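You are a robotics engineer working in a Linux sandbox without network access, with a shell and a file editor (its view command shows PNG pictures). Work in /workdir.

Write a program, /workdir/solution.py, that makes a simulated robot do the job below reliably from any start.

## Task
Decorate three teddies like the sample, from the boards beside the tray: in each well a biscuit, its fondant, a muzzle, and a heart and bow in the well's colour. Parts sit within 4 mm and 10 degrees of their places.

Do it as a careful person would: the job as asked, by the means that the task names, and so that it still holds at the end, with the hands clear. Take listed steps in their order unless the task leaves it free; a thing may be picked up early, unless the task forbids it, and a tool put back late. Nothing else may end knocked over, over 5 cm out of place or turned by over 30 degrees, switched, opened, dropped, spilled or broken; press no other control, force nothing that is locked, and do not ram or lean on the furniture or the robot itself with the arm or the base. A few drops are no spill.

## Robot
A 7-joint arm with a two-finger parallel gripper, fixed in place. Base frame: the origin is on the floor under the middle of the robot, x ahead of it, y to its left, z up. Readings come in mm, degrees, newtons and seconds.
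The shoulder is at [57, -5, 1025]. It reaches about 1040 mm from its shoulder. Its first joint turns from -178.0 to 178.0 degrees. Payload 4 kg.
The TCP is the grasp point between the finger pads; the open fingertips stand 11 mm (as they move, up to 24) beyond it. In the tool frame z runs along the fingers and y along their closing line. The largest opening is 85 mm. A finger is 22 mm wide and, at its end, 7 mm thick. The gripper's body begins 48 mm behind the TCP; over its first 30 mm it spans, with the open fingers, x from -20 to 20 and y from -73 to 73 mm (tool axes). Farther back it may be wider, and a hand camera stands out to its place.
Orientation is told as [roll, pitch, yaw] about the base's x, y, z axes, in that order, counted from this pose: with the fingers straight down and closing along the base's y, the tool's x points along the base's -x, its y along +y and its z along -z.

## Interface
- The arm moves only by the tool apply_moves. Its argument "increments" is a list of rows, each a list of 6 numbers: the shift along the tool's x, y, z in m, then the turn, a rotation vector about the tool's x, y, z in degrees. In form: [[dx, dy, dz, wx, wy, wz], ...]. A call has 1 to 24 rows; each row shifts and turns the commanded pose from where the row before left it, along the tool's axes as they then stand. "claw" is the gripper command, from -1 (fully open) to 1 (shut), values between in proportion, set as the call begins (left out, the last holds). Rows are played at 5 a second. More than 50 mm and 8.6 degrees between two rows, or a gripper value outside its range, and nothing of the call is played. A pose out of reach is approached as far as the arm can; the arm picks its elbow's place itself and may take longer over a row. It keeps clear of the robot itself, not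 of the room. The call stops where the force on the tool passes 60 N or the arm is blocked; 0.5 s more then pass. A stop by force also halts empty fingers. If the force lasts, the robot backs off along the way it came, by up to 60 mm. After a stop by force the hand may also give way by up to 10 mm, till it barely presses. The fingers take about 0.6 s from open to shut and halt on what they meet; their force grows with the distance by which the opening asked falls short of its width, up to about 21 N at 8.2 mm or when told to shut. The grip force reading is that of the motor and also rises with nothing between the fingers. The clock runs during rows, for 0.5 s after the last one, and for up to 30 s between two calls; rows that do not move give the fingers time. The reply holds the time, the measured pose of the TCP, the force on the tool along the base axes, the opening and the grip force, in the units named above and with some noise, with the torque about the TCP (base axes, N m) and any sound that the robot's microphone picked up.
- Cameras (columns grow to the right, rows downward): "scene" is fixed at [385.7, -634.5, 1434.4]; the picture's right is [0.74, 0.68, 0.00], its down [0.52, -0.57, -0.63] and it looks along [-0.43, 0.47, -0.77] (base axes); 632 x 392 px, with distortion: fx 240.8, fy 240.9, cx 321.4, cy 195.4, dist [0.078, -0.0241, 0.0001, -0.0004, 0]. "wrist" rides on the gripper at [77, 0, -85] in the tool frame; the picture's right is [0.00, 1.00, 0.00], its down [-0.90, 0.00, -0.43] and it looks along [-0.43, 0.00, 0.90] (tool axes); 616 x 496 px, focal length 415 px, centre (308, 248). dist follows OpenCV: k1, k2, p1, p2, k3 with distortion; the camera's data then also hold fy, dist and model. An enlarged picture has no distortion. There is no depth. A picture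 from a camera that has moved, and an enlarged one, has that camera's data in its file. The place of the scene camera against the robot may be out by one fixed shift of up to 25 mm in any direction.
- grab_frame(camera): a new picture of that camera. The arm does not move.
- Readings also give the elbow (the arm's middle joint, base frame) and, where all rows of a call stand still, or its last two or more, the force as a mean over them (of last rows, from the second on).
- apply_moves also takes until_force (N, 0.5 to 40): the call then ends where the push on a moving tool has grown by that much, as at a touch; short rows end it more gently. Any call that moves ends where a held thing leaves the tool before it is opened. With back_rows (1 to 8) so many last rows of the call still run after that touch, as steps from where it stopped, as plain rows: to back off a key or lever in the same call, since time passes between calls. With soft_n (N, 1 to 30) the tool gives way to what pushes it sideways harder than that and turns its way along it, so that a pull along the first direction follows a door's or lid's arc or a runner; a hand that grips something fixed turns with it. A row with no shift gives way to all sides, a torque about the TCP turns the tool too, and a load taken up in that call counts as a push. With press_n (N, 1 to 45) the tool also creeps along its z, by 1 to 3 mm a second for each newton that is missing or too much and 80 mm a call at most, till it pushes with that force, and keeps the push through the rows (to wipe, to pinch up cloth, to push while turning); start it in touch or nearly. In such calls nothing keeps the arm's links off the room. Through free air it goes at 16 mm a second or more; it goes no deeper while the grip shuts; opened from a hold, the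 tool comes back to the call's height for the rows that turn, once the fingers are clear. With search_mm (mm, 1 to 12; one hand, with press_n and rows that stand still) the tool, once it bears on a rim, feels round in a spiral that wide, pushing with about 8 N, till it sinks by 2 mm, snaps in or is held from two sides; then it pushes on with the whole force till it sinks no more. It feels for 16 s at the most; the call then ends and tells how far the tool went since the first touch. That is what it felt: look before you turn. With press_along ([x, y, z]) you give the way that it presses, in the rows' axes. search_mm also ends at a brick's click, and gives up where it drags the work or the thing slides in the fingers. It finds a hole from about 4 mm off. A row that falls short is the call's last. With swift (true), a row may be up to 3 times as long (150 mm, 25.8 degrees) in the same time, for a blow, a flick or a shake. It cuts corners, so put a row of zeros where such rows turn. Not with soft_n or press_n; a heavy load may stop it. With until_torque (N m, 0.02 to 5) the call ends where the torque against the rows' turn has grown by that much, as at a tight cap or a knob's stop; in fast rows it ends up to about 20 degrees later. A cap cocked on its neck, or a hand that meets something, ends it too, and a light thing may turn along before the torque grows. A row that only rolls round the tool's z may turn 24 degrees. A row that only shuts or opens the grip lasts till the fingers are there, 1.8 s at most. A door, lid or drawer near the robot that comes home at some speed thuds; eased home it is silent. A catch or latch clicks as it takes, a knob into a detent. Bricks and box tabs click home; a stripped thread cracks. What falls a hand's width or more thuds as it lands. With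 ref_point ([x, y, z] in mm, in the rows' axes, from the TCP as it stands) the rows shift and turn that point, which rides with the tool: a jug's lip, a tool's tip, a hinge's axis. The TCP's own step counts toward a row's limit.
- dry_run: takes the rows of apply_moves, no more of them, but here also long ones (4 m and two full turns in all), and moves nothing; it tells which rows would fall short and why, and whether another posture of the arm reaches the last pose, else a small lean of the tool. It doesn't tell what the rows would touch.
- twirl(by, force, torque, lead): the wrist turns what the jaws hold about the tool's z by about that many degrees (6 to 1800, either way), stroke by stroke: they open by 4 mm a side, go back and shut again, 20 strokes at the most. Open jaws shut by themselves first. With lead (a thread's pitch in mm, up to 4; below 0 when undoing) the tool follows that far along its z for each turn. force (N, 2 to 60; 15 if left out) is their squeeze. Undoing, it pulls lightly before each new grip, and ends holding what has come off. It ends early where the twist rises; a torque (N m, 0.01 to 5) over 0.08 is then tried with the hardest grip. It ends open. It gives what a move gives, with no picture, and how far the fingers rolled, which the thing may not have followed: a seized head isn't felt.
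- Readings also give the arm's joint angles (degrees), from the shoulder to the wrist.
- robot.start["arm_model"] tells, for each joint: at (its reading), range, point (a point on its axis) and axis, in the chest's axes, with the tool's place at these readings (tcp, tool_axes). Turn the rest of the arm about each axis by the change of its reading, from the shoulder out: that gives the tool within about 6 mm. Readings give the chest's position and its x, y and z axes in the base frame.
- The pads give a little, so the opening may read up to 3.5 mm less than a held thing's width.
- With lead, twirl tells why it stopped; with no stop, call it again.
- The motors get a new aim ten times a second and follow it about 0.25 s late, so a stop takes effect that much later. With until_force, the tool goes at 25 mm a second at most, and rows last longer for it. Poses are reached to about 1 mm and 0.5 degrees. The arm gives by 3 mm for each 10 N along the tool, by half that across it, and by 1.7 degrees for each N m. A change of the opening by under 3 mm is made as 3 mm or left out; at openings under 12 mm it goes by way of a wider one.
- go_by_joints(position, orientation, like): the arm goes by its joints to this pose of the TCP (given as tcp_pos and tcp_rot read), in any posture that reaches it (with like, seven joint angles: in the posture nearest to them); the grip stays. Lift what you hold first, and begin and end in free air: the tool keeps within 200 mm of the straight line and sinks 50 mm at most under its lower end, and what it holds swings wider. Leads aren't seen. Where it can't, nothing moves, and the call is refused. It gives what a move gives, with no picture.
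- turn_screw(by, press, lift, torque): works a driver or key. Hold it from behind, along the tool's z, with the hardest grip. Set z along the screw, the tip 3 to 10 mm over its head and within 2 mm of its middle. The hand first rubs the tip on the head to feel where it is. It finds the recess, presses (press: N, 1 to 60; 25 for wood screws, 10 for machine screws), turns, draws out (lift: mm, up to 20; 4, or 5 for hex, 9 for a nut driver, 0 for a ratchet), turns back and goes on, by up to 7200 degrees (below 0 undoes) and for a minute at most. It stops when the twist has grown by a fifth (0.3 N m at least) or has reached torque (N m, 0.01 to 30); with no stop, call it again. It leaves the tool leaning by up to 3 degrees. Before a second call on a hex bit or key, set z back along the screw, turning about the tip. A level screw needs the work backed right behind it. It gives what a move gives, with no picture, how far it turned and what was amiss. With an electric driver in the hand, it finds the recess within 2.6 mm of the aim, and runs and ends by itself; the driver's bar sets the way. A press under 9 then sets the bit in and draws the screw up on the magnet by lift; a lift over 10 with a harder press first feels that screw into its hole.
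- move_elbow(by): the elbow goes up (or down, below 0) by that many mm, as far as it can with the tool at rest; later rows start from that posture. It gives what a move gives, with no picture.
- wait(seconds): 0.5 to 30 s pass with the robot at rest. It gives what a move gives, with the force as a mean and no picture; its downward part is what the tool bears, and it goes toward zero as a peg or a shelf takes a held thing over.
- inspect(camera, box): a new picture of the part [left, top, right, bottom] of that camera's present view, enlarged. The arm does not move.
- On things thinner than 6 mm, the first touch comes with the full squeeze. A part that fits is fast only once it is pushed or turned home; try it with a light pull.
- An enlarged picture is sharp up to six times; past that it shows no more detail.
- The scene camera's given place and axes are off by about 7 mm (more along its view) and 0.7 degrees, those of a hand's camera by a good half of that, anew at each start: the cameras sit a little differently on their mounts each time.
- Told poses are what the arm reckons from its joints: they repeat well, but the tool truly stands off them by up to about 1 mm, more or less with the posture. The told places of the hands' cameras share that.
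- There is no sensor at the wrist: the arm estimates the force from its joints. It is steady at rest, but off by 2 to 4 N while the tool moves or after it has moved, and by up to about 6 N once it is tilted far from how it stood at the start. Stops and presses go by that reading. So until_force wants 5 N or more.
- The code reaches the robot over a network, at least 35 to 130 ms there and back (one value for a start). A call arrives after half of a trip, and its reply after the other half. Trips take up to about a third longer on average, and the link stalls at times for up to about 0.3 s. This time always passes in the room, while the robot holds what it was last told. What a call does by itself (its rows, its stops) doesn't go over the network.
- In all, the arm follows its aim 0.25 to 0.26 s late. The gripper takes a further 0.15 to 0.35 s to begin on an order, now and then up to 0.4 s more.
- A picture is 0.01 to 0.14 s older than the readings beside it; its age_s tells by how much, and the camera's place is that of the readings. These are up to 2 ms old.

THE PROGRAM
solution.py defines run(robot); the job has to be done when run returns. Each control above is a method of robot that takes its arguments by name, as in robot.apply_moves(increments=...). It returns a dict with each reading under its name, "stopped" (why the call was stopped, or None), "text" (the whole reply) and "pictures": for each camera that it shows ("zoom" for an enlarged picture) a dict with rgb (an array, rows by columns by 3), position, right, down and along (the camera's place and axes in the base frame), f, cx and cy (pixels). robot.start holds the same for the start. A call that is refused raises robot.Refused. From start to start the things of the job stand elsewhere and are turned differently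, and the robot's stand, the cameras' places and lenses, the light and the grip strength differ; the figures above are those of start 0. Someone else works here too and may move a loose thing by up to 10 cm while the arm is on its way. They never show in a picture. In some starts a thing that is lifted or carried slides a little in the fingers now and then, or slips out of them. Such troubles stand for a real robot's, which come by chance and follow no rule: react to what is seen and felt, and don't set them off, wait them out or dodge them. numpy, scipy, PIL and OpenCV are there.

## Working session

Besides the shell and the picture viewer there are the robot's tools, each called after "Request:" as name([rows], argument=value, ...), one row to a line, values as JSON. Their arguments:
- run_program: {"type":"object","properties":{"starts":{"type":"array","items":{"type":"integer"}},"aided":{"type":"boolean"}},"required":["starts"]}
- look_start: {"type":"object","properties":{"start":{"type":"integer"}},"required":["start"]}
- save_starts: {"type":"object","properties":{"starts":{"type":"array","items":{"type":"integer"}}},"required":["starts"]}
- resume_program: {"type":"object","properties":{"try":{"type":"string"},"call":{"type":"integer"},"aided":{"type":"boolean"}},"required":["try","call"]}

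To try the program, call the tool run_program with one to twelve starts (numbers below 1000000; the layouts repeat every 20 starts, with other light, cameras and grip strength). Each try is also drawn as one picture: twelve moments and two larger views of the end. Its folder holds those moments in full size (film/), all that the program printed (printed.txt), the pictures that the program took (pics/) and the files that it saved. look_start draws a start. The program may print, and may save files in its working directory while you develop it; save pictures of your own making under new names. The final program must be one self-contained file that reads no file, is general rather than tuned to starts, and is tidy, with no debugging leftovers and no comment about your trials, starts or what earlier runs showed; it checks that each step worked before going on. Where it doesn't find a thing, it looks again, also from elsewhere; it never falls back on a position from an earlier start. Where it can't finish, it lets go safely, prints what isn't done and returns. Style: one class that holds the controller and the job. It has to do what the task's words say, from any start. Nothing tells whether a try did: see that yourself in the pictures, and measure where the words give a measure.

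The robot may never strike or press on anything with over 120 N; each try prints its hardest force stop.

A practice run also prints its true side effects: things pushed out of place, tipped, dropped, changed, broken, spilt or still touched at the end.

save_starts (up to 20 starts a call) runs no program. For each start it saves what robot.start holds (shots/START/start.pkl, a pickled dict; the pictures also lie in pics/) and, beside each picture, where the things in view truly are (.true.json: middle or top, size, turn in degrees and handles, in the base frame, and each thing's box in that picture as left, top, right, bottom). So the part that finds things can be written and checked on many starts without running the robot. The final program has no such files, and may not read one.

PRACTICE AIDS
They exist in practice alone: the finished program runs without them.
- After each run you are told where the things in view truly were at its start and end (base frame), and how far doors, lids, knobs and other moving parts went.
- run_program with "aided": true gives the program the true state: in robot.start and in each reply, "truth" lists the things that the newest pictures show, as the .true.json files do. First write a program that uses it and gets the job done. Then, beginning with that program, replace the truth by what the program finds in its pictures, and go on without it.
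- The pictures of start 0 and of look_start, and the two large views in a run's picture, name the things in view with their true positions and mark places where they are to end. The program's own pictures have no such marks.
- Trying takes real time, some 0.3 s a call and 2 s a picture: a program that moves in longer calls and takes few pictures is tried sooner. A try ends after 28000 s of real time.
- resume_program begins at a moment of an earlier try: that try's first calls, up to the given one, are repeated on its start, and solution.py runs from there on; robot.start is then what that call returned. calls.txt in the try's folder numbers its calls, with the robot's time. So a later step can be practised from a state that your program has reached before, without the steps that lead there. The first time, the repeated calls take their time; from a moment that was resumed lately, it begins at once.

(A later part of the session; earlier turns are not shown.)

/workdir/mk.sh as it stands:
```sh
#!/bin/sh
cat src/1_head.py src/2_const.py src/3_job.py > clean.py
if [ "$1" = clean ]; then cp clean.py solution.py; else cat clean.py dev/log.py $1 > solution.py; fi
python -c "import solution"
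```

```bash
cd /workdir; python dev/digest.py runs/045_start15* | cut -c1-700
```

```text
== runs/045_start150
2 biscuit: D p19(4,t0) =0.8/0
1 biscuit: D p27(-5,t11) g2/4.6 =0.6/0
0 biscuit: D p35(-1,t7) g2/5.0 =0.2/0
0 fondant: D p43(6,t0) g3/3.9 =0.7/-1
1 fondant: D p51(6,t0) g6/4.3 =1.4/0
2 fondant: D =0.8/0
2 muzzle: D p69(9,t0) =0.5/0
1 muzzle: D p79(0,t180)down g8/5.7 U2 p85(-5,t0) =1.0/0
0 muzzle: D p95(0,t0) g5/4.7 =0.4/0
0 heart: D p105(0,t0)down g1/4.2 U2 p111(-5,t180)down U2 p117(-5,t0) =0.6/0
1 heart: D p129(0,t14)~t0 g4/4.5 =0.6/-2
2 heart: D p139(9,t0) =0.6/0
0 bow: D p148(0,t12)edge g0/-0.9 DRAG x p152(0,t11)~t0 g1/2.4 =1.2/0
2 bow: D p162(0,t0) g3/4.2 =1.4/-2
1 bow: D p173(-5,t0) T x p176(-5,t0) g2/4.4 T x p179(-5,t0) g4/4.4 T x p182(-5,t0) g1/4.2 DRAG T x p185(-5,t0) g1/3.6 =1.3/1
== runs/045_start151
2 biscuit: D p19(4,t0) =0.6/-1
1 biscuit: D =0.8/-1
0 biscuit: D p35(-2,t12) =0.9/0
0 fondant: S x g1/4.3 x g2/4.3 S D =0.8/0
1 fondant: D p57(0,t9) g0/3.4 T =0.9/0(5,t5) p63(5,t5) g0/3.8 T =1.1/0(5,t5) p69(5,t5) g0/3.4 =0.9/0(5,t5) p75(5,t5) g0/3.4 S x p78(5,t5) g1/4.3 x p81(5,t6) g2/4.0 S x ?p90(5,t6) ?p111(5,t6) !FAIL
1 fondant: ?p132(5,t6) !FAIL
2 fondant: ?p153(5,t6) !FAIL
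2 fondant: ?p174(5,t6) !FAIL
0 muzzle: D p181(9,t0) =0.4/0
0 heart: D p193(0,t0) g6/4.7 T x p196(0,t0) g2/4.1 T x p199(0,t0) g10/3.1 T x p202(0,t0) g4/3.1 DRAG T x p205(-6,t24) g9/5.0 =0.9/0
0 bow: D p215(-5,t0) g2/2.0 =0.7/0
1 fondant: ?p234(5,t6) ?p249(5,t6) !FAIL
1 fondant: ?p263(5,t6) ?p278(5,t6) !FAIL
2 fondant: ?p292(5,t6) ?p307(5,t6) !FAIL
2 fondant: ?p321(5,t6) ?p336(5,t6) !FAIL
1 fondant: ?p352(5,t6) ?p367(5,t6) !FAIL
1 fondant: ?p381(5,t6) ?p396(5,t6) !FAIL
2 fondant: ?p410(5,t6) ?p425(5,t6) !FAIL
2 fondant: ?p439(5,t6) ?p454(5,t6) !FAIL
== runs/045_start152
2 biscuit: D p19(-1,t7) g4/4.0 =0.7/0
1 biscuit: D p27(0,t0) g2/5.0 =0.9/0
0 biscuit: D S p38(0,t11) =0.4/1
0 fondant: D p46(6,t0) g0/2.6 =0.8/0
1 fondant: D p54(0,t9) g6/4.3 =0.4/0
2 fondant: D p62(0,t12) =0.4/0
2 muzzle: D p72(9,t0) =0.5/0
1 muzzle: D p82(-6,t33) g17/3.1 =1.1/0
0 muzzle: D p92(-5,t0) g17/2.2 =0.4/0
0 heart: D ?p107(0,t180) ?p115(0,t180) p117(0,t180)down g4/3.7 U2 p123(-5,t0) =0.4/0
1 heart: D p133(-5,t180)down S p137(-11,t90)edge x p139(-11,t90)edge g1/8.0 x p141(-11,t90)edge g2/8.0 x p143(-11,t90)edge DRAG T x ?p151(-11,t90) p152(-11,t90)edge g0/-0.9 DRAG x p154(-11,t90)edge g0/-0.9 DRAG T x p156(-11,t90)edge g0/-0.9 DRAG x ?p164(-11,t90) ?p171(-11,t90) ?p178(-11,t90) ?p186(-11,t90) ?p193(-11,t90) ?p200(9,t0) ?p207(9,t0) p208(-11,t90)edge x p210(-11,t90)edge g1/8.0 x p212(-11,t90)edge g2/8.0 x !FAIL
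2 heart: D !reopen2fo2mu !FAIL
1 heart: p226(-11,t90)edge g0/-4.5 DRAG x p228(-11,t90)edge g0/-4.6 DRAG x ?p235(-11,t90) ?p242(-11,t90) ?p249(-11,t90) p250(-11,t90)edge g0/-0.9 DRAG T x ?p258(-11,t90) ?p265(-11,t90) ?p272(-11,t90) ?p280(-11,t90) p281(-11,t90)edge x p283(-11,t90)edge g1/8.0 x p285(-11,t90)edge g2/8.0 x p287(-11,t90)edge DRAG T x ?p295(-11,t90) ?p302(-11,t90) ?p310(-11,t90) p311(-11,t90)edge T U1 p317(-5,t0) g0/3.3 =0.4/0
2 heart: p327(-5,t0)edge g0/1.0 DRAG T x !tray2.2 ?p335(-5,t0) ?p341(-5,t0) ?p348(-5,t0) ?p355(-5,t0) ?p362(-5,t0) p365(-5,t0) g7/3.6 =1.2/0
0 bow: S p375(0,t0) g5/3.9 =0.6/-1
1 bow: S p385(0,t0) g1/4.0 =1.2/0
2 bow: D p395(9,t0) g3/1.5 DRAG T x p398(9,t0) !tray2.0 T =4.5/-18(9,t22) !reopen2fo2he2mu !FAIL
2 fondant: ?p409(6,t0) p417(6,t0) =0.4/0
2 muzzle: ?p421(9,t0) !FAIL
2 muzzle: !FAIL
2 heart: p449(9,t0) S x p452(9,t0) g4/4.1 =0.9/-1
2 bow: ?p456(9,t90) ?p457(9,t90) p458(9,t90)edge g0/0.9 DRAG x p460(9,t90)edge g0/0.2 DRAG T x p462(9,t90)edge g1/2.5 x !tray4.2 ?p464(9,t90) ?p465(9,t90) p466(9,t90)edge g0/-0.9 DRAG x ?p468(9,t90) ?p469(9,t90) p470(9,t90)edge g0/0.9 DRAG T x ?p472(9,t90) ?p473(9,t90) ?p474(9,t90) ?p475(9,t90) ?p476(9,t90) ?p483(9,t90) ?p484(9,t90) ?p485(9,t90) ?p486(9,t0) ?p491(9,t90) ?p492(9,t90) ?p496(9,t90) ?p497(9,t0) !FAIL
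2 bow: ?p504(9,t0) p505(9,t90)edge g0/-0.5 DRAG T x p509(-1,t180)down g2/4.9 U2 !reopen2fo2he !FAIL
2 heart: p522(-6,t23) g0/3.6 !stopped in row 1: the  ?p524(-8,t27) p529(-8,t27) g11/3.6 =0.9/-2
2 bow: p548(-5,t0) g0/3.5 =0.1/0
== runs/045_start153
2 biscuit: S x g1/5.0 D p22(4,t0) =0.6/0
1 biscuit: D p30(4,t0) =0.6/0
0 biscuit: D p38(-1,t14) =5.3/0 p44(4,t0) =0.2/0
0 fondant: D p52(-4,t12) g3/4.3 =0.8/0
1 fondant: D p60(0,t0) g0/3.0 =0.8/0
2 fondant: D p68(0,t0) g2/2.6 =0.7/0
2 muzzle: D p78(-2,t27)~t0 g17/3.6 =1.4/0
1 muzzle: D p88(0,t0) g2/5.3 =1.2/0
0 muzzle: D p98(0,t0) =0.8/0
0 heart: D p108(0,t0) g10/4.8 =0.4/-4
1 heart: D p119(-5,t180)down g11/5.4 U2 p125(-5,t0) =0.9/0
2 heart: D p135(9,t0) =0.3/0
0 bow: D p145(0,t0) =1.3/0
1 bow: D p154(0,t180)edge g0/-0.9 DRAG x p158(0,t180)down g2/5.0 U2 p164(-5,t0) =1.0/1
2 bow: D p174(0,t0) g1/4.3 =1.1/0
```

```bash
cd /workdir && ./mk.sh clean && wc -l solution.py && awk 'length>100' solution.py | head; awk '/FILL 0 fondant/{f=1} f' runs/045_start151/log.txt | head -40; diff runs/039_start304/solution.py solution.py
```

```text
1269 solution.py
 223 c145 p38 FILL 0 fondant
 228 c149 p40   locate fondant (573.0 188.6 762.6 y-44.0 t0.0) m 1.00 dots 4
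 228 c149 p40  measure fondant None (573.0 188.6 762.4 y-44.0 t0.0) true(573 188 z762-766 y-44 t0)  
 228 c149 p40   choose 0 tilt 0 overlap 4.3 twist 25
 235 c153 p40 !! stop SLIP [578.4, 193.4, 782.0] 37.7
 235 c153 p40   grip ask 34.6 w 37.7 F 1.7 overlap 5.5
 240 c156 p40 !!  pick failed fondant true(573 187 z762-766 y-43 t0)
 242 c158 p41 scan [578. 193.] [(632, 131), (691, 74), (574, 186)] true(573 187 z762-766 y-43 t0)
 246 c162 p43   locate fondant (572.7 188.0 762.6 y-43.3 t0.0) m 1.00 dots 4
 246 c162 p43  measure fondant None (572.6 188.0 762.4 y-43.3 t0.0) true(573 187 z762-766 y-43 t0)  
 246 c162 p43   choose 1 tilt 0 overlap 4.3 twist 27
 253 c166 p43   grip ask 49.8 w 50.3 F 0.0 overlap 4.3
 256 c168 p43 !!  pick failed fondant true(573 187 z762-766 y-43 t0)
 258 c170 p44 scan [561. 175.] [(632, 131), (691, 74), (573, 186)] true(573 187 z762-766 y-43 t0)
 262 c174 p46   locate fondant (572.7 188.1 762.3 y-43.3 t0.0) m 1.00 dots 4
 262 c174 p46  measure fondant None (572.7 188.1 762.4 y-43.3 t0.0) true(573 187 z762-766 y-43 t0)  
 262 c174 p46   choose 2 tilt 0 overlap 4.3 twist -65
 272 c178 p46 !! stop SLIP [559.8, 199.8, 779.7] 51.3
 272 c178 p46   grip ask 49.9 w 51.3 F 4.0 overlap 4.7
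 277 c181 p46 !! DROP (0, 'fondant')
 277 c181 p46 !!  put failed fondant true(467 308 z761-764 y-43 t0)
 281 c183 p47 scan [406. 379.] [(632, 131), (691, 74)] true(467 308 z761-764 y-43 t0)
 286 c187 p49   locate fondant (631.9 131.8 762.9 y-44.0 t0.0) m 1.00 dots 4
 286 c187 p49  measure fondant None (631.8 131.7 762.4 y-44.0 t0.0) true(632 131 z762-765 y-44 t0)  
 286 c187 p49   choose 0 tilt 0 overlap 4.3 twist 33
 293 c191 p49   grip ask 34.6 w 37.1 F 10.5 overlap 4.2
 300 c195 p50   held fondant [-0.7 -0.3  0.  -0. ] (387.2 402.1 776.9 y-46.0 t0.2) true(388 402 z777-780 y-46 t0) w 37.1
 311 c204 p52   locate fondant (389.0 401.8 761.4 y-46.3 t0.0) m 0.98 dots 4
 311 c204 p52  measure fondant 0 (388.9 401.8 761.4 y-46.3 t0.0) true(389 401 z761-764 y-46 t0) [ 0.4  0.7 -0.3] 
 311 c204 p52 FILL 1 fondant
 316 c208 p54   locate fondant (691.1 74.9 762.8 y-44.0 t0.0) m 1.00 dots 4
 316 c208 p54  measure fondant None (691.0 74.8 762.4 y-44.0 t0.0) true(691 74 z762-765 y-44 t0)  
 316 c208 p54   choose 0 tilt 0 overlap 4.3 twist 39
 323 c212 p54   grip ask 34.6 w 36.7 F 10.8 overlap 4.0
 328 c215 p54 !! DROP (1, 'fondant')
 328 c215 p54 !!  put failed fondant true(678 96 z755-768 y-51 t9)
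 329 c217 p55 scan [649. 132.] [(678, 97)] true(678 96 z755-768 y-51 t9)
 333 c221 p57   locate fondant (677.7 96.3 760.5 y-51.7 t9.1) m 1.00 dots 4
 333 c221 p57  measure fondant None (677.7 96.3 760.5 y-51.7 t9.1) true(678 96 z755-768 y-51 t9)  
 333 c221 p57   choose 0 tilt 9 overlap 3.4 twist 29
227c227,228
< LEAST_OVERLAP = 1.0    # how far the fingertips must reach down a part's sides
---
> LEAST_OVERLAP = 1.3    # how far the fingertips must reach down a part's sides
> TIP_CLEARANCE = 0.4    # under the fingertips as they meet a part that lies on the ground
248,252d248
< def tip_margin(wide, narrow):
<     """The room to leave under the fingertips, which reach farther as they close."""
<     return tip_length(narrow) - tip_length(wide) + 0.7
< 
< 
519c515,516
<             self._settle(raised(self.aim, tip_margin(grip.wide, grip.tight)))
---
>             growth = tip_length(grip.width) - tip_length(grip.wide)
>             self._settle(raised(self.aim, growth + TIP_CLEARANCE))
539,540c536
<             margin = tip_margin(grip.width, grip.tight)
<             tool = raised(tool, max(0, self._rise_needed(here, tool, grip) + margin))
---
>             tool = raised(tool, max(0, self._rise_needed(here, tool, grip) + TIP_CLEARANCE))
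630a627,631
>     def _is_astray(self, part, pose):
>         """Whether a teddy lies on the tray but in no well, where it is likely to lean."""
>         in_well = any(gap(pose, self._place(well, part)) < 8 for well in range(len(WELLS)))
>         return part.large and self._is_on_tray(pose) and not in_well
> 
808a810,811
>         for known in self.stock.values():
>             known[:] = itertools.filterfalse(self._is_on_tray, known)
810,811c813
<                      for (name, _), known in self.stock.items() for pose in known
<                      if not self._is_on_tray(pose)]
---
>                      for (name, _), known in self.stock.items() for pose in known]
959c961,962
<         if abs(pose[2, 3] - level) + np.sin(np.radians(tilt_of(pose))) * part.radius > slack:
---
>         sag = np.sin(np.radians(tilt_of(pose))) * part.radius
>         if abs(pose[2, 3] - level) + sag > slack or (sag > 1 and self._is_astray(part, pose)):
990,992c993,997
<         best = leaning if sag > (1.8 if part.large else 3) else level
<         on_table = abs(best.pose[2, 3] - self.tray[2, 3] - 5) < 20
<         return best if best.match > 0.65 and on_table else None
---
>         least_sag = 1.1 if self._is_astray(part, pose) else 1.8 if part.large else 3
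>         best = leaning if sag > least_sag else level
>         height = best.pose[2, 3] - self.tray[2, 3]
>         mere_print = height < -1 and not part.large and self._is_on_tray(best.pose)
>         return best if best.match > 0.65 and -15 < height < 25 and not mere_print else None
```

```bash
cd /workdir && cat solution.py | sed -n 1,520p
```

```text
"""Decorates the three teddies in the tray like the sample.

The hand camera is calibrated on the tray, then every part is found by its outline and colour,
measured from two sides, carried to its well, set down and checked.  Units: mm, degrees, newtons.
A pose is a 4 x 4 matrix.  A part's frame lies in the middle of its underside, with y towards
the teddy's head; the tray's frame lies on the floor of its wells.
"""
import itertools
from collections import Counter
from functools import partial
from types import SimpleNamespace

import cv2
import numpy as np
from scipy.optimize import least_squares
from scipy.spatial.transform import Rotation


def frame(at=(0, 0, 0), yaw=0.0, pitch=0.0, roll=0.0):
    pose = np.eye(4)
    pose[:3, :3] = Rotation.from_euler('xyz', [roll, pitch, yaw], degrees=True).as_matrix()
    pose[:3, 3] = at
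    return pose


def nudge(change):
    """The pose for a shift and a rotation vector."""
    pose = frame(change[:3])
    pose[:3, :3] = Rotation.from_rotvec(change[3:], degrees=True).as_matrix()
    return pose


def change_between(first, second):
    """The shift and rotation vector that lead from one pose to another, in the first's axes."""
    step = np.linalg.inv(first) @ second
    return np.r_[step[:3, 3], Rotation.from_matrix(step[:3, :3]).as_rotvec(degrees=True)]


def apply(pose, points):
    return np.asarray(points, float) @ pose[:3, :3].T + pose[:3, 3]


def raised(pose, by):
    return frame((0, 0, by)) @ pose


def wrap(angle, period=360.0):
    return (angle + period / 2) % period - period / 2


def yaw_of(pose):
    return np.degrees(np.arctan2(pose[1, 0], pose[0, 0]))


def tilt_of(pose):
    return np.degrees(np.arccos(np.clip(pose[2, 2], -1, 1)))


def gap(first, second):
    """The distance between two poses as seen from above."""
    return np.linalg.norm(first[:2, 3] - second[:2, 3])


def outline(half, spacing):
    """Evenly spaced points and outward normals of a mirrored shape, from its right half."""
    half = np.array(half, float)
    loop = np.vstack([half, half[-2::-1] * (-1, 1)])
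    run = np.r_[0, np.cumsum(np.linalg.norm(np.diff(loop, axis=0), axis=1))]
    stations = np.linspace(0, run[-1], 2 * round(run[-1] / spacing / 2), endpoint=False)

    def at(s):
        return np.stack([np.interp(s % run[-1], run, loop[:, i]) for i in (0, 1)] + [0 * s], -1)

    normals = np.cross((0, 0, 1), at(stations + 0.7) - at(stations - 0.7))
    return at(stations), normals / np.linalg.norm(normals, axis=1, keepdims=True)


def sample(image, pixels):
    """Interpolated values of an image on a two-dimensional array of pixel positions."""
    grid = (pixels - 0.5).astype(np.float32)
    return cv2.remap(image, grid, None, cv2.INTER_LINEAR, borderMode=cv2.BORDER_CONSTANT)


def altered(record, **changes):
    return SimpleNamespace(**{**vars(record), **changes})


# The tray: three coloured panels in a row, each with a teddy-shaped well.
WELLS = ('pink', 'purple', 'green')
PITCH = 86.0
PANEL = (78.0, 92.0)
WELL_OFFSET = 4.0
SLAB = (270.0, 100.0)
RIM_HEIGHT = 4.0
TABLE_HEIGHT = -5.0

# Each loose part lies on a peg of its board; the large pegs form a row behind the board's middle.
BOARD = (250.0, 190.0)
ROW_OFFSET = 52.0
PEG_HEIGHT = 7.0
LARGE_PEG = (22.0, 44.0)
SMALL_PEG = (9.0, 18.0)

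# Colours as (log red/green, log blue/green), with the tray's white at zero.
COLOURS = {'pink': (0.53, 0.22), 'purple': (0.21, 0.44), 'green': (-0.35, -0.26),
           'yellow': (0.11, -0.75), 'golden': (0.25, -0.48), 'tan': (0.19, -0.24),
           'cream': (0.05, -0.10)}
SHADE_TINT = np.float32([0.06, -0.09, 0.0])

BISCUIT = [
    (0, 27.1), (3.7, 27), (6.6, 26.6), (9.3, 25.9), (10.7, 25.8), (12.6, 28.2), (13.9, 29.3),
    (15.4, 30), (16.4, 30.2), (18.6, 30), (20.4, 29), (21.5, 27.7), (22.4, 25.3), (22.5, 23.2),
    (22.2, 21.9), (20.7, 18.9), (20.7, 17.6), (21.2, 14.2), (21.2, 12.4), (20.9, 10.2),
    (19.7, 6.2), (18.8, 4.2), (17, 1.1), (16.5, -0.1), (18.2, -2.9), (21.6, -7.3), (23.3, -8.9),
    (26.6, -10.4), (28.5, -12.3), (29.3, -13.9), (29.9, -16), (30, -18.3), (29.1, -22.1),
    (27.1, -25.3), (24.3, -27.9), (21.6, -29.3), (19.1, -29.9), (16.2, -30.1), (13.4, -29.8),
    (9.2, -28.8), (4.5, -29.9), (0, -30.2)]
FONDANT = [
    (0, 26.2), (4.9, 25.8), (9.5, 24.8), (11.1, 24.8), (12.1, 25.7), (13.5, 27.6), (14.4, 28.4),
    (15.8, 29), (16.8, 29.2), (18.5, 28.9), (19.7, 28.2), (20.5, 27.3), (21.4, 25.3),
    (21.6, 23.8), (21.2, 21.8), (19.7, 18.9), (20.2, 14.1), (20, 10.5), (18.7, 6.4), (17.4, 3.7),
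    (16, 1.4), (15.6, -0.4), (16.4, -2.2), (21.2, -8.4), (22.6, -9.7), (25.9, -11.1),
    (27.9, -13.1), (29, -16.2), (29, -18.6), (28.4, -21.2), (27, -23.9), (24.7, -26.4),
    (21, -28.5), (18.4, -29.1), (16.3, -29.1), (14.3, -28.9), (10.6, -28), (9, -27.9),
    (4.8, -28.9), (0, -29.2)]
MUZZLE = [(7 * np.sin(a), 7 * np.cos(a)) for a in np.linspace(0, np.pi, 19)]
HEART = [
    (0, 5.5), (1.5, 7.2), (2.7, 8.1), (3.6, 8.5), (4.6, 8.6), (6.1, 8.5), (7.4, 7.9), (8.3, 7.2),
    (9.4, 5.2), (9.6, 4.1), (9.5, 2.3), (9.1, 1), (7.7, -1.4), (5.3, -4.3), (4.1, -5.5),
    (0.8, -8.4), (0, -8.7)]
BOW = [
    (0, 3.2), (1.3, 2.9), (2.3, 2.3), (4.7, 3.9), (7, 4.9), (8.3, 5.2), (9.3, 5), (9.8, 4.6),
    (10.4, 3.2), (10.6, 1.6), (10.6, -1.6), (10.4, -3.2), (9.8, -4.6), (9.3, -5), (8.3, -5.2),
    (7, -4.9), (4.7, -3.9), (2.3, -2.3), (1.3, -2.9), (0, -3.2)]
EYES = [(-9.9, 16, 3.3), (9.9, 16, 3.3)]

# The fingers close in one go from a little wider than a part to under its width: by a fixed
# distance on hard parts, and by a share of the width on fondant, which gives.
CLEARANCE = 8.0
SQUEEZE = 4.8
SOFT_SQUEEZE = 0.142
FINGER_HALF_WIDTH = 11.0
TEDDY_GRIPS = [(0, -17.5), (90, 17), (90, -17), (52, 0), (-52, 0), (90, 0)]


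def grip_across(points, soft, turn, offset):
    """A grip on an outline: its frame (x along the closing line), its contact points, the width
    between them, and the openings to ask for before and in the grip."""
    turned = apply(frame(yaw=-turn), points)
    strip = turned[abs(turned[:, 1] - offset) < FINGER_HALF_WIDTH]
    ends = strip[[strip[:, 0].argmin(), strip[:, 0].argmax()]]
    width = np.ptp(ends[:, 0])
    return SimpleNamespace(frame=frame(yaw=turn) @ frame((ends[:, 0].mean(), offset, 0)),
                           contacts=apply(frame(yaw=turn), ends), width=width,
                           wide=width + CLEARANCE,
                           tight=width - (SOFT_SQUEEZE * width if soft else SQUEEZE))


def part_type(name, half, colour, level, height, walls, period, depth, grips, dots=(), soft=False):
    """A kind of part.  level: its underside's height in the well; walls: where its upright side
    begins and ends; period: the turn after which it looks the same; depth: how far the
    fingertips reach below it; grips: turns and offsets, the best first; dots: eyes or nose."""
    large = len(half) > 30
    points, normals = outline(half, 1.5 if large else 0.8)
    return SimpleNamespace(name=name, points=points, normals=normals, colour=colour, level=level,
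                           height=height, walls=walls, period=period, depth=depth, dots=dots,
                           large=large, flat=True, radius=np.linalg.norm(points, axis=1).max(),
                           grips=[grip_across(points, soft, *grip) for grip in grips])


def shifted(*grips):
    return [(turn, offset + shift) for shift in (0, -6, 6) for turn, offset in grips]


PARTS = {part.name: part for part in (
    part_type('biscuit', BISCUIT, 'golden', 0, 6, (0.5, 5), 360, -1, [(0, 8)] + TEDDY_GRIPS),
    part_type('fondant', FONDANT, 'tan', 6, 3, (0.3, 2.5), 360, 1.3, [(0, 7.5)] + TEDDY_GRIPS,
              EYES, soft=True),
    part_type('muzzle', MUZZLE, 'cream', 9, 5, (0.5, 3.5), 0, 0.7,
              shifted(*((turn, 0) for turn in (0, 30, -30, 60, -60, 90))), [(0, 0, 5)]),
    part_type('heart', HEART, None, 9, 4.5, (0.5, 3.5), 360, 1,
              shifted((0, 2), (90, 0), (40, 0), (-40, 0))),
    part_type('bow', BOW, None, 9, 4, (0.5, 3), 180, 1, shifted((0, 0), (90, 0))))}
DECORATIONS = [PARTS[name] for name in ('muzzle', 'heart', 'bow')]


def on_edge(part):
    """A decoration that stands on its edge: seen from above it is a narrow bar."""
    end = part.grips[0].width / 2
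    half = [(0, 2.3), (end - 0.6, 2.3), (end, 1.7), (end, -1.7), (end - 0.6, -2.3), (0, -2.3)]
    bar = part_type(part.name, half, part.colour, part.level, 8.5, (4, 7.5), 180, -0.5,
                    shifted((0, 0)))
    return altered(bar, flat=False)


ON_EDGE = {part.name: on_edge(part) for part in DECORATIONS}

# Parts without eyes or nose show by their shading which side is up: the heart all over, the bow
# on its knot.
PATCHES = {'heart': PARTS['heart'].points * 0.88, 'bow': PARTS['muzzle'].points * (0.33, 0.36, 0)}

# The hand: how far the fingertips stand beyond the TCP at each opening, and the camera's mount.
OPENINGS = (0.0, 12.3, 20.4, 30.3, 44.4, 55.2, 70.5, 85.2)
TIPS = (23.7, 24.0, 23.7, 23.3, 21.7, 19.8, 16.0, 10.7)
FULL_OPEN = 85.0
FINGER_THICKNESS = 7.0
CAMERA = (77.0, 0.0, -85.0)
CAMERA_LEAN = 25.5
FINGER = [(x, y, z) for x in (-12, 12) for y, z in ((-0.7, 1), (8.5, 1), (-0.7, -40), (16, -40))]
LINKAGE = [(x, y, z) for x in (-19, 19) for y, z in ((3, -42), (24, -42), (3, -75), (45, -75))]
STILL = [np.zeros(6)]
SLACK = np.array([0.6, 0.6, 0.6, 0.25, 0.25, 0.25])
DOWN = np.diag([-1.0, 1.0, -1.0, 1.0])

# Turning a decoration over: the lean at each grip, the lean at which it is let go onto its edge
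# and then onto its base, and the spot of the fingers that holds it (along x, back from the tips).
TURN_GRIP_LEAN = 67.0
TURN_LEANS = (-16.0, 17.0)
TURN_CONTACT = (-8.9, 2.4)

SEATED = (2.7, 7.0)    # offset and turn within which a part that was just set down is left alone
ALLOWED = (3.5, 9.0)   # offset and turn beyond which a part is never accepted
ATTEMPTS = 12          # picks for one place before the others get their turn
ROUNDS = 3             # passes over all places, each with a closing inspection
CARRY_HEIGHT = 21.0    # of a carried part over the floor of the wells
SCAN_HEIGHT = 290.0    # of the camera when it searches
LEAST_OVERLAP = 1.3    # how far the fingertips must reach down a part's sides
TIP_CLEARANCE = 0.4    # under the fingertips as they meet a part that lies on the ground
DRAG = 25.0            # how far a part that is hemmed in is drawn aside
MAP_REACH = 700        # from the tray's middle to the edges of the map of heights
ENOUGH_EDGES = 35      # points on the panels' edges that fix the tray's pose
ROUNDED = 0.035        # the spread of the log brightness that tells a top from an underside

# The axes that a fit may change: a part lying flat, the tray, the tray and the camera's mount.
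FLAT = (0, 1, 5)
TRAY = (0, 1, 3)
MOUNT = TRAY + (4, 5, 6, 7, 8, 9)

# Where to look for loose parts, in the tray's frame.
OVER_BOARDS = ((300, -10), (300, -140), (-300, -160), (-300, -45))
STATIONS = OVER_BOARDS + ((0, -40), (-300, 60), (300, 90), (440, -50), (130, -150), (-130, -150),
                          (-440, -70), (0, 110))


def tip_length(opening):
    return float(np.interp(opening, OPENINGS, TIPS))


def tool_pose(reply):
    roll, pitch, yaw = reply['tcp_rot']
    return frame(reply['tcp_pos'], yaw, pitch, roll) @ DOWN


def rectangle(size):
    return np.array([(-1, -1, 0), (1, -1, 0), (1, 1, 0), (-1, 1, 0)]) * (*size, 0) / 2


def footprints(width, opening):
    """Points under both fingertips, in the tool's frame, on their way between two openings."""
    x, y = np.meshgrid(np.linspace(-1, 1, 9) * FINGER_HALF_WIDTH,
                       np.linspace(width / 2, opening / 2 + FINGER_THICKNESS, 6))
    return np.dstack([np.r_[x, x], np.r_[y, -y], np.full((12, 9), tip_length(width))])


def grip_pose(pose, grip, turn, lean):
    """The tool's pose with the fingertips at a part's underside, leaning about the closing line."""
    tips = pose @ grip.frame @ frame(yaw=turn, pitch=lean)
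    return tips @ DOWN @ frame((0, 0, -tip_length(grip.width)))


def overlap(part, pose, grip, tool):
    """How far the fingertips reach down the part's sides."""
    tops = apply(np.linalg.inv(tool) @ pose, grip.contacts + (0, 0, part.height))
    return tip_length(grip.width) - tops[:, 2].max()


def turned_like(part, pose, yaw):
    """Of the poses in which a symmetrical part looks the same, the one nearest to a yaw."""
    off = wrap(yaw - yaw_of(pose))
    return pose @ frame(yaw=off - wrap(off, part.period) if part.period else off)


def likeness(colours, name):
    return np.exp(-(np.linalg.norm(colours[..., :2] - COLOURS[name], axis=-1) / 0.14) ** 4)


def panel_edges():
    """Points on the panels' edges in the tray's frame, their normals and their panel's hue."""
    points, normals, hues = [], [], []
    for well, colour in enumerate(WELLS):
        for normal in np.array([(1, 0, 0), (-1, 0, 0), (0, 1, 0), (0, -1, 0)], float):
            for run in np.linspace(-0.85, 0.85, 15):
                side = (normal + run * np.cross((0, 0, 1), normal)) * (*PANEL, 0) / 2
                points.append(side + ((well - 1) * PITCH, 0, 0))
                normals.append(normal)
                hues.append(np.divide(COLOURS[colour], np.linalg.norm(COLOURS[colour])))
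    return np.array(points), np.array(normals), np.array(hues)


def edge_field(colours, clear, step):
    """The direction of the edges in a top view, as doubled angles of up to unit length."""
    smooth = cv2.GaussianBlur(colours * np.float32([1, 1, 0.4]), (0, 0), 1.2)
    dy, dx = np.gradient(smooth, step, axis=(0, 1))
    strength = (dx ** 2 + dy ** 2).sum(-1)
    weight = cv2.erode(clear.astype(np.uint8), np.ones((5, 5))) / (strength + 6e-4)
    field = np.dstack([(dx ** 2 - dy ** 2).sum(-1), (2 * dx * dy).sum(-1)])
    return (field * weight[..., None]).astype(np.float32)


def stencils(part, yaw, step, half):
    """The turned part's body and the edge field of its outline, for matching in a top view."""
    def cells(points):
        return np.round(apply(frame(yaw=yaw), points)[:, :2] / step + half).astype(np.int32)

    body = np.zeros((2 * half + 1,) * 2, np.float32)
    cv2.fillPoly(body, [cells(part.points - part.normals)], 1)
    x, y, _ = apply(frame(yaw=yaw), part.normals).T
    rim = np.zeros(body.shape + (2,), np.float32)
    np.add.at(rim, tuple(cells(part.points).T[::-1]), np.c_[x ** 2 - y ** 2, 2 * x * y] / len(x))
    return body / body.sum(), rim


class TeddyDecorator:
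    """The arm's controller, the hand camera's model and the job."""

    def __init__(self, robot):
        self.robot = robot
        self.reading = robot.start
        self.aim = tool_pose(robot.start)
        self.opening = FULL_OPEN
        self.slipped = False
        joints = np.array(robot.start['arm_model']['point'])
        self.shoulder = robot.start['chest position'] + np.r_[joints[0, :2], joints[1, 2]]
        self.arm_length = np.linalg.norm(joints[[3, 5]] - joints[[1, 3]], axis=1).sum()
        self.hand_length = np.linalg.norm(joints[5] - robot.start['arm_model']['tcp'])
        self.eye = np.eye(4)
        self.white = np.zeros(3, np.float32)
        self.tray = None
        self.layout = {}
        self.stock = {}
        self.pegs = []
        self.done = {}

    # ------------------------------------------------------------------ the job

    def run(self):
        try:
            self._find_tray()
            self._calibrate()
            self._survey()
            for _ in range(ROUNDS):
                self._decorate()
                for well in range(len(WELLS)):
                    self._inspect(well)
                if not self._missing():
                    break
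        except (RuntimeError, self.robot.Refused) as error:
            print('Cannot go on:', error)
        self._withdraw()
        missing = self._missing()
        print('Not done: ' + ', '.join(missing) if missing else 'All three teddies are decorated.')

    def _decorate(self):
        """Fills the open places, always the lowest layer first, and each twice at the most."""
        begun = Counter()
        while jobs := [(well, part) for part in PARTS.values() for well in self._well_order(part)
                       if self._is_due(well, part) and begun[well, part.name] < 2]:
            well, part = jobs[0]
            begun[well, part.name] += 1
            self._fill(well, part)

    def _missing(self):
        return [f'{name} in the {colour} well' for well, colour in enumerate(WELLS)
                for name in PARTS if (well, name) not in self.done]

    def _is_due(self, well, part):
        below = [(well, other.name) for other in PARTS.values() if other.level < part.level]
        return (well, part.name) not in self.done and all(key in self.done for key in below)

    def _well_order(self, part):
        """Farthest from the board first, so that nothing is carried over finished work."""
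        poses = [pose for (name, _), known in self.stock.items() if name == part.name
                 for pose in known]
        return sorted(range(len(WELLS)),
                      key=lambda well: -sum(gap(pose, self._place(well, part)) for pose in poses))

    def _place(self, well, part, share=0.5):
        """Where a part belongs by the well (share 0), by the layer below it (1), or in between."""
        middle = frame(((well - 1) * PITCH, WELL_OFFSET, 0))
        below = None if part.level == 0 else 'biscuit' if part.large else 'fondant'
        offset = change_between(middle, self.done.get((well, below), middle))
        layer = nudge(offset * (share, share, 0, 0, 0, share) + (0, 0, part.level, 0, 0, 0))
        return self.tray @ middle @ layer @ self.layout.get(part.name, np.eye(4))

    def _accept(self, well, seen, limits):
        """Notes a part as done if it lies flat and face up at its place, within the limits."""
        pose = turned_like(seen.part, seen.pose, yaw_of(self.tray))
        offsets = [change_between(self._place(well, seen.part, share), pose) for share in (0, 1)]
        good = seen.face_up and tilt_of(pose) < 1 and all(
            np.linalg.norm(offset[:3]) < limits[0] and abs(offset[5]) < limits[1]
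            for offset in offsets)
        if good:
            self.done[well, seen.part.name] = np.linalg.inv(self.tray) @ pose
        return good

    def _fill(self, well, part):
        """Brings one part to its place, starting over wherever a check fails."""
        colour = part.colour or WELLS[well]
        others = [other for other in range(len(WELLS)) if part.colour and other != well]
        last_seen, failed, deliveries = None, [], 0
        for _ in range(ATTEMPTS):
            seen = self._find(part, colour, last_seen)
            if seen is None or self._accept(well, seen, SEATED if deliveries < 3 else ALLOWED):
                return
            last_seen = seen.pose
            if any(self._is_due(other, part) and self._accept(other, seen, SEATED)
                   for other in others):
                continue
            place = partial(self._place, well, part) if seen.face_up else self._free_spot
            held = self._pick(seen, place(), failed)
            arrived = held and self._put(seen, place, *held)
            if arrived and seen.face_up:
                deliveries += 1
                seen = self._measure(part, colour, place(), 30)
                if seen is not None and self._accept(well, seen, SEATED):
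                    return
            elif arrived:
                self._turn_over(part, TURN_LEANS if seen.part.flat else TURN_LEANS[1:])
            last_seen = self.aim
            if held and not part.large:
                self._inspect(well)
                if not self._is_due(well, part):
                    break
        self._scan(last_seen[:3, 3], [(part, colour)])

    def _inspect(self, well):
        """Looks at a teddy once more and reopens the places that are no longer right."""
        fondant = PARTS['fondant']
        if (well, fondant.name) not in self.done:
            return
        for _ in range(3):
            views = [self._look(stand, FULL_OPEN)
                     for stand in self._stands(fondant, self._place(well, fondant))]
            if self._track_tray(views[-1]) < 1.5:
                break
        for part in [fondant] + DECORATIONS:
            last = self.done.pop((well, part.name), None)
            if last is not None:
                colour = part.colour or WELLS[well]
                seen = self._fit(views, part, colour, self.tray @ last, FLAT, (4, 2, 1.5))
                if not (self._is_due(well, part) and seen.match > 0.6
                        and self._accept(well, seen, ALLOWED)):
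                    self.stock.setdefault((part.name, colour), []).append(self.tray @ last)

    def _withdraw(self):
        """Sets down what is still held, opens the hand and takes it clear of the work."""
        if self._holding():
            self._lower(raised(self.aim, TABLE_HEIGHT - CARRY_HEIGHT))
            self._grip(self.reading['width'] + CLEARANCE)
        if self.tray is not None:
            self._move(raised(self.aim, max(0, self.tray[2, 3] + 200 - self.aim[2, 3])))
        self._grip(FULL_OPEN)

    # ------------------------------------------------------------------ picking and placing

    def _pick(self, seen, place, failed):
        """Grips and lifts a measured part, and gives the grip and the part's pose in the hand.
        Else it adds the grip to those that failed, or frees a part that is hemmed in."""
        part, pose = seen.part, seen.pose
        index, tool = self._choose_grip(part, pose, place, failed)
        grip = part.grips[index]
        hemmed_in = len(failed) > 2 or overlap(part, pose, grip, tool) < LEAST_OVERLAP + 0.5
        if hemmed_in and not self._is_on_peg(pose):
            self._drag(part, pose)
            failed.clear()
            return None
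        if (self._reach_down(tool, grip, tool @ frame((0, 0, -25)), tool @ frame((0, 0, -9)))
                and overlap(part, pose, grip, tool_pose(self.reading)) > LEAST_OVERLAP):
            self._close_on(grip)
            hold = np.linalg.inv(tool_pose(self.reading)) @ pose
            if self._holding():
                self._move(self._at_carry_height(self.aim, part, grip, hold), step=10)
            if self._holding():
                failed.clear()
                return grip, hold
            self._grip(grip.wide)
        self._move(self.aim @ frame((0, 0, -30)))
        failed.append(index)
        return None

    def _drag(self, part, pose):
        """Draws a part towards open ground under a light press of the shut fingertips."""
        relief = self._relief(part, pose)
        rings = apply(pose, part.points + np.multiply.outer((0, 5), part.normals))

        def crowding(way):
            shifts = np.outer(np.linspace(0.2, 1, 5), DRAG * way[:3, 1])
            return sum(self._depths(relief, rings + shift).clip(0).mean() for shift in shifts)

        top = apply(pose, (0, 0, part.height)) + (0, 0, tip_length(0))
        way = min((frame(top, yaw) for yaw in range(0, 360, 15)), key=crowding)
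        tool = min((way @ frame((0, 4, 0), turn) @ DOWN for turn in (0, 180)),
                   key=lambda tool: abs(self._twist(tool)))
        if (self._move(raised(tool, 30), opening=0) and self._move(raised(tool, 6), step=15)
                and self._lower(raised(tool, -6), step=1)):
            self._move(raised(self.aim, -1))
            self._play(self._rows(frame(DRAG * way[:3, 1]) @ self.aim, 3, False), until_force=8)
        self._move(raised(self.aim, 30), step=15)

    def _reach_down(self, tool, grip, high, low):
        """Brings the open fingers by way of two poses to a grip, or as near as they get.
        Tells whether both poses were reached."""
        reached = self._move(high, opening=grip.wide) and self._move(low, step=15)
        if reached and self._lower(tool):
            growth = tip_length(grip.width) - tip_length(grip.wide)
            self._settle(raised(self.aim, growth + TIP_CLEARANCE))
        return reached

    def _close_on(self, grip):
        self._grip(grip.tight)
```

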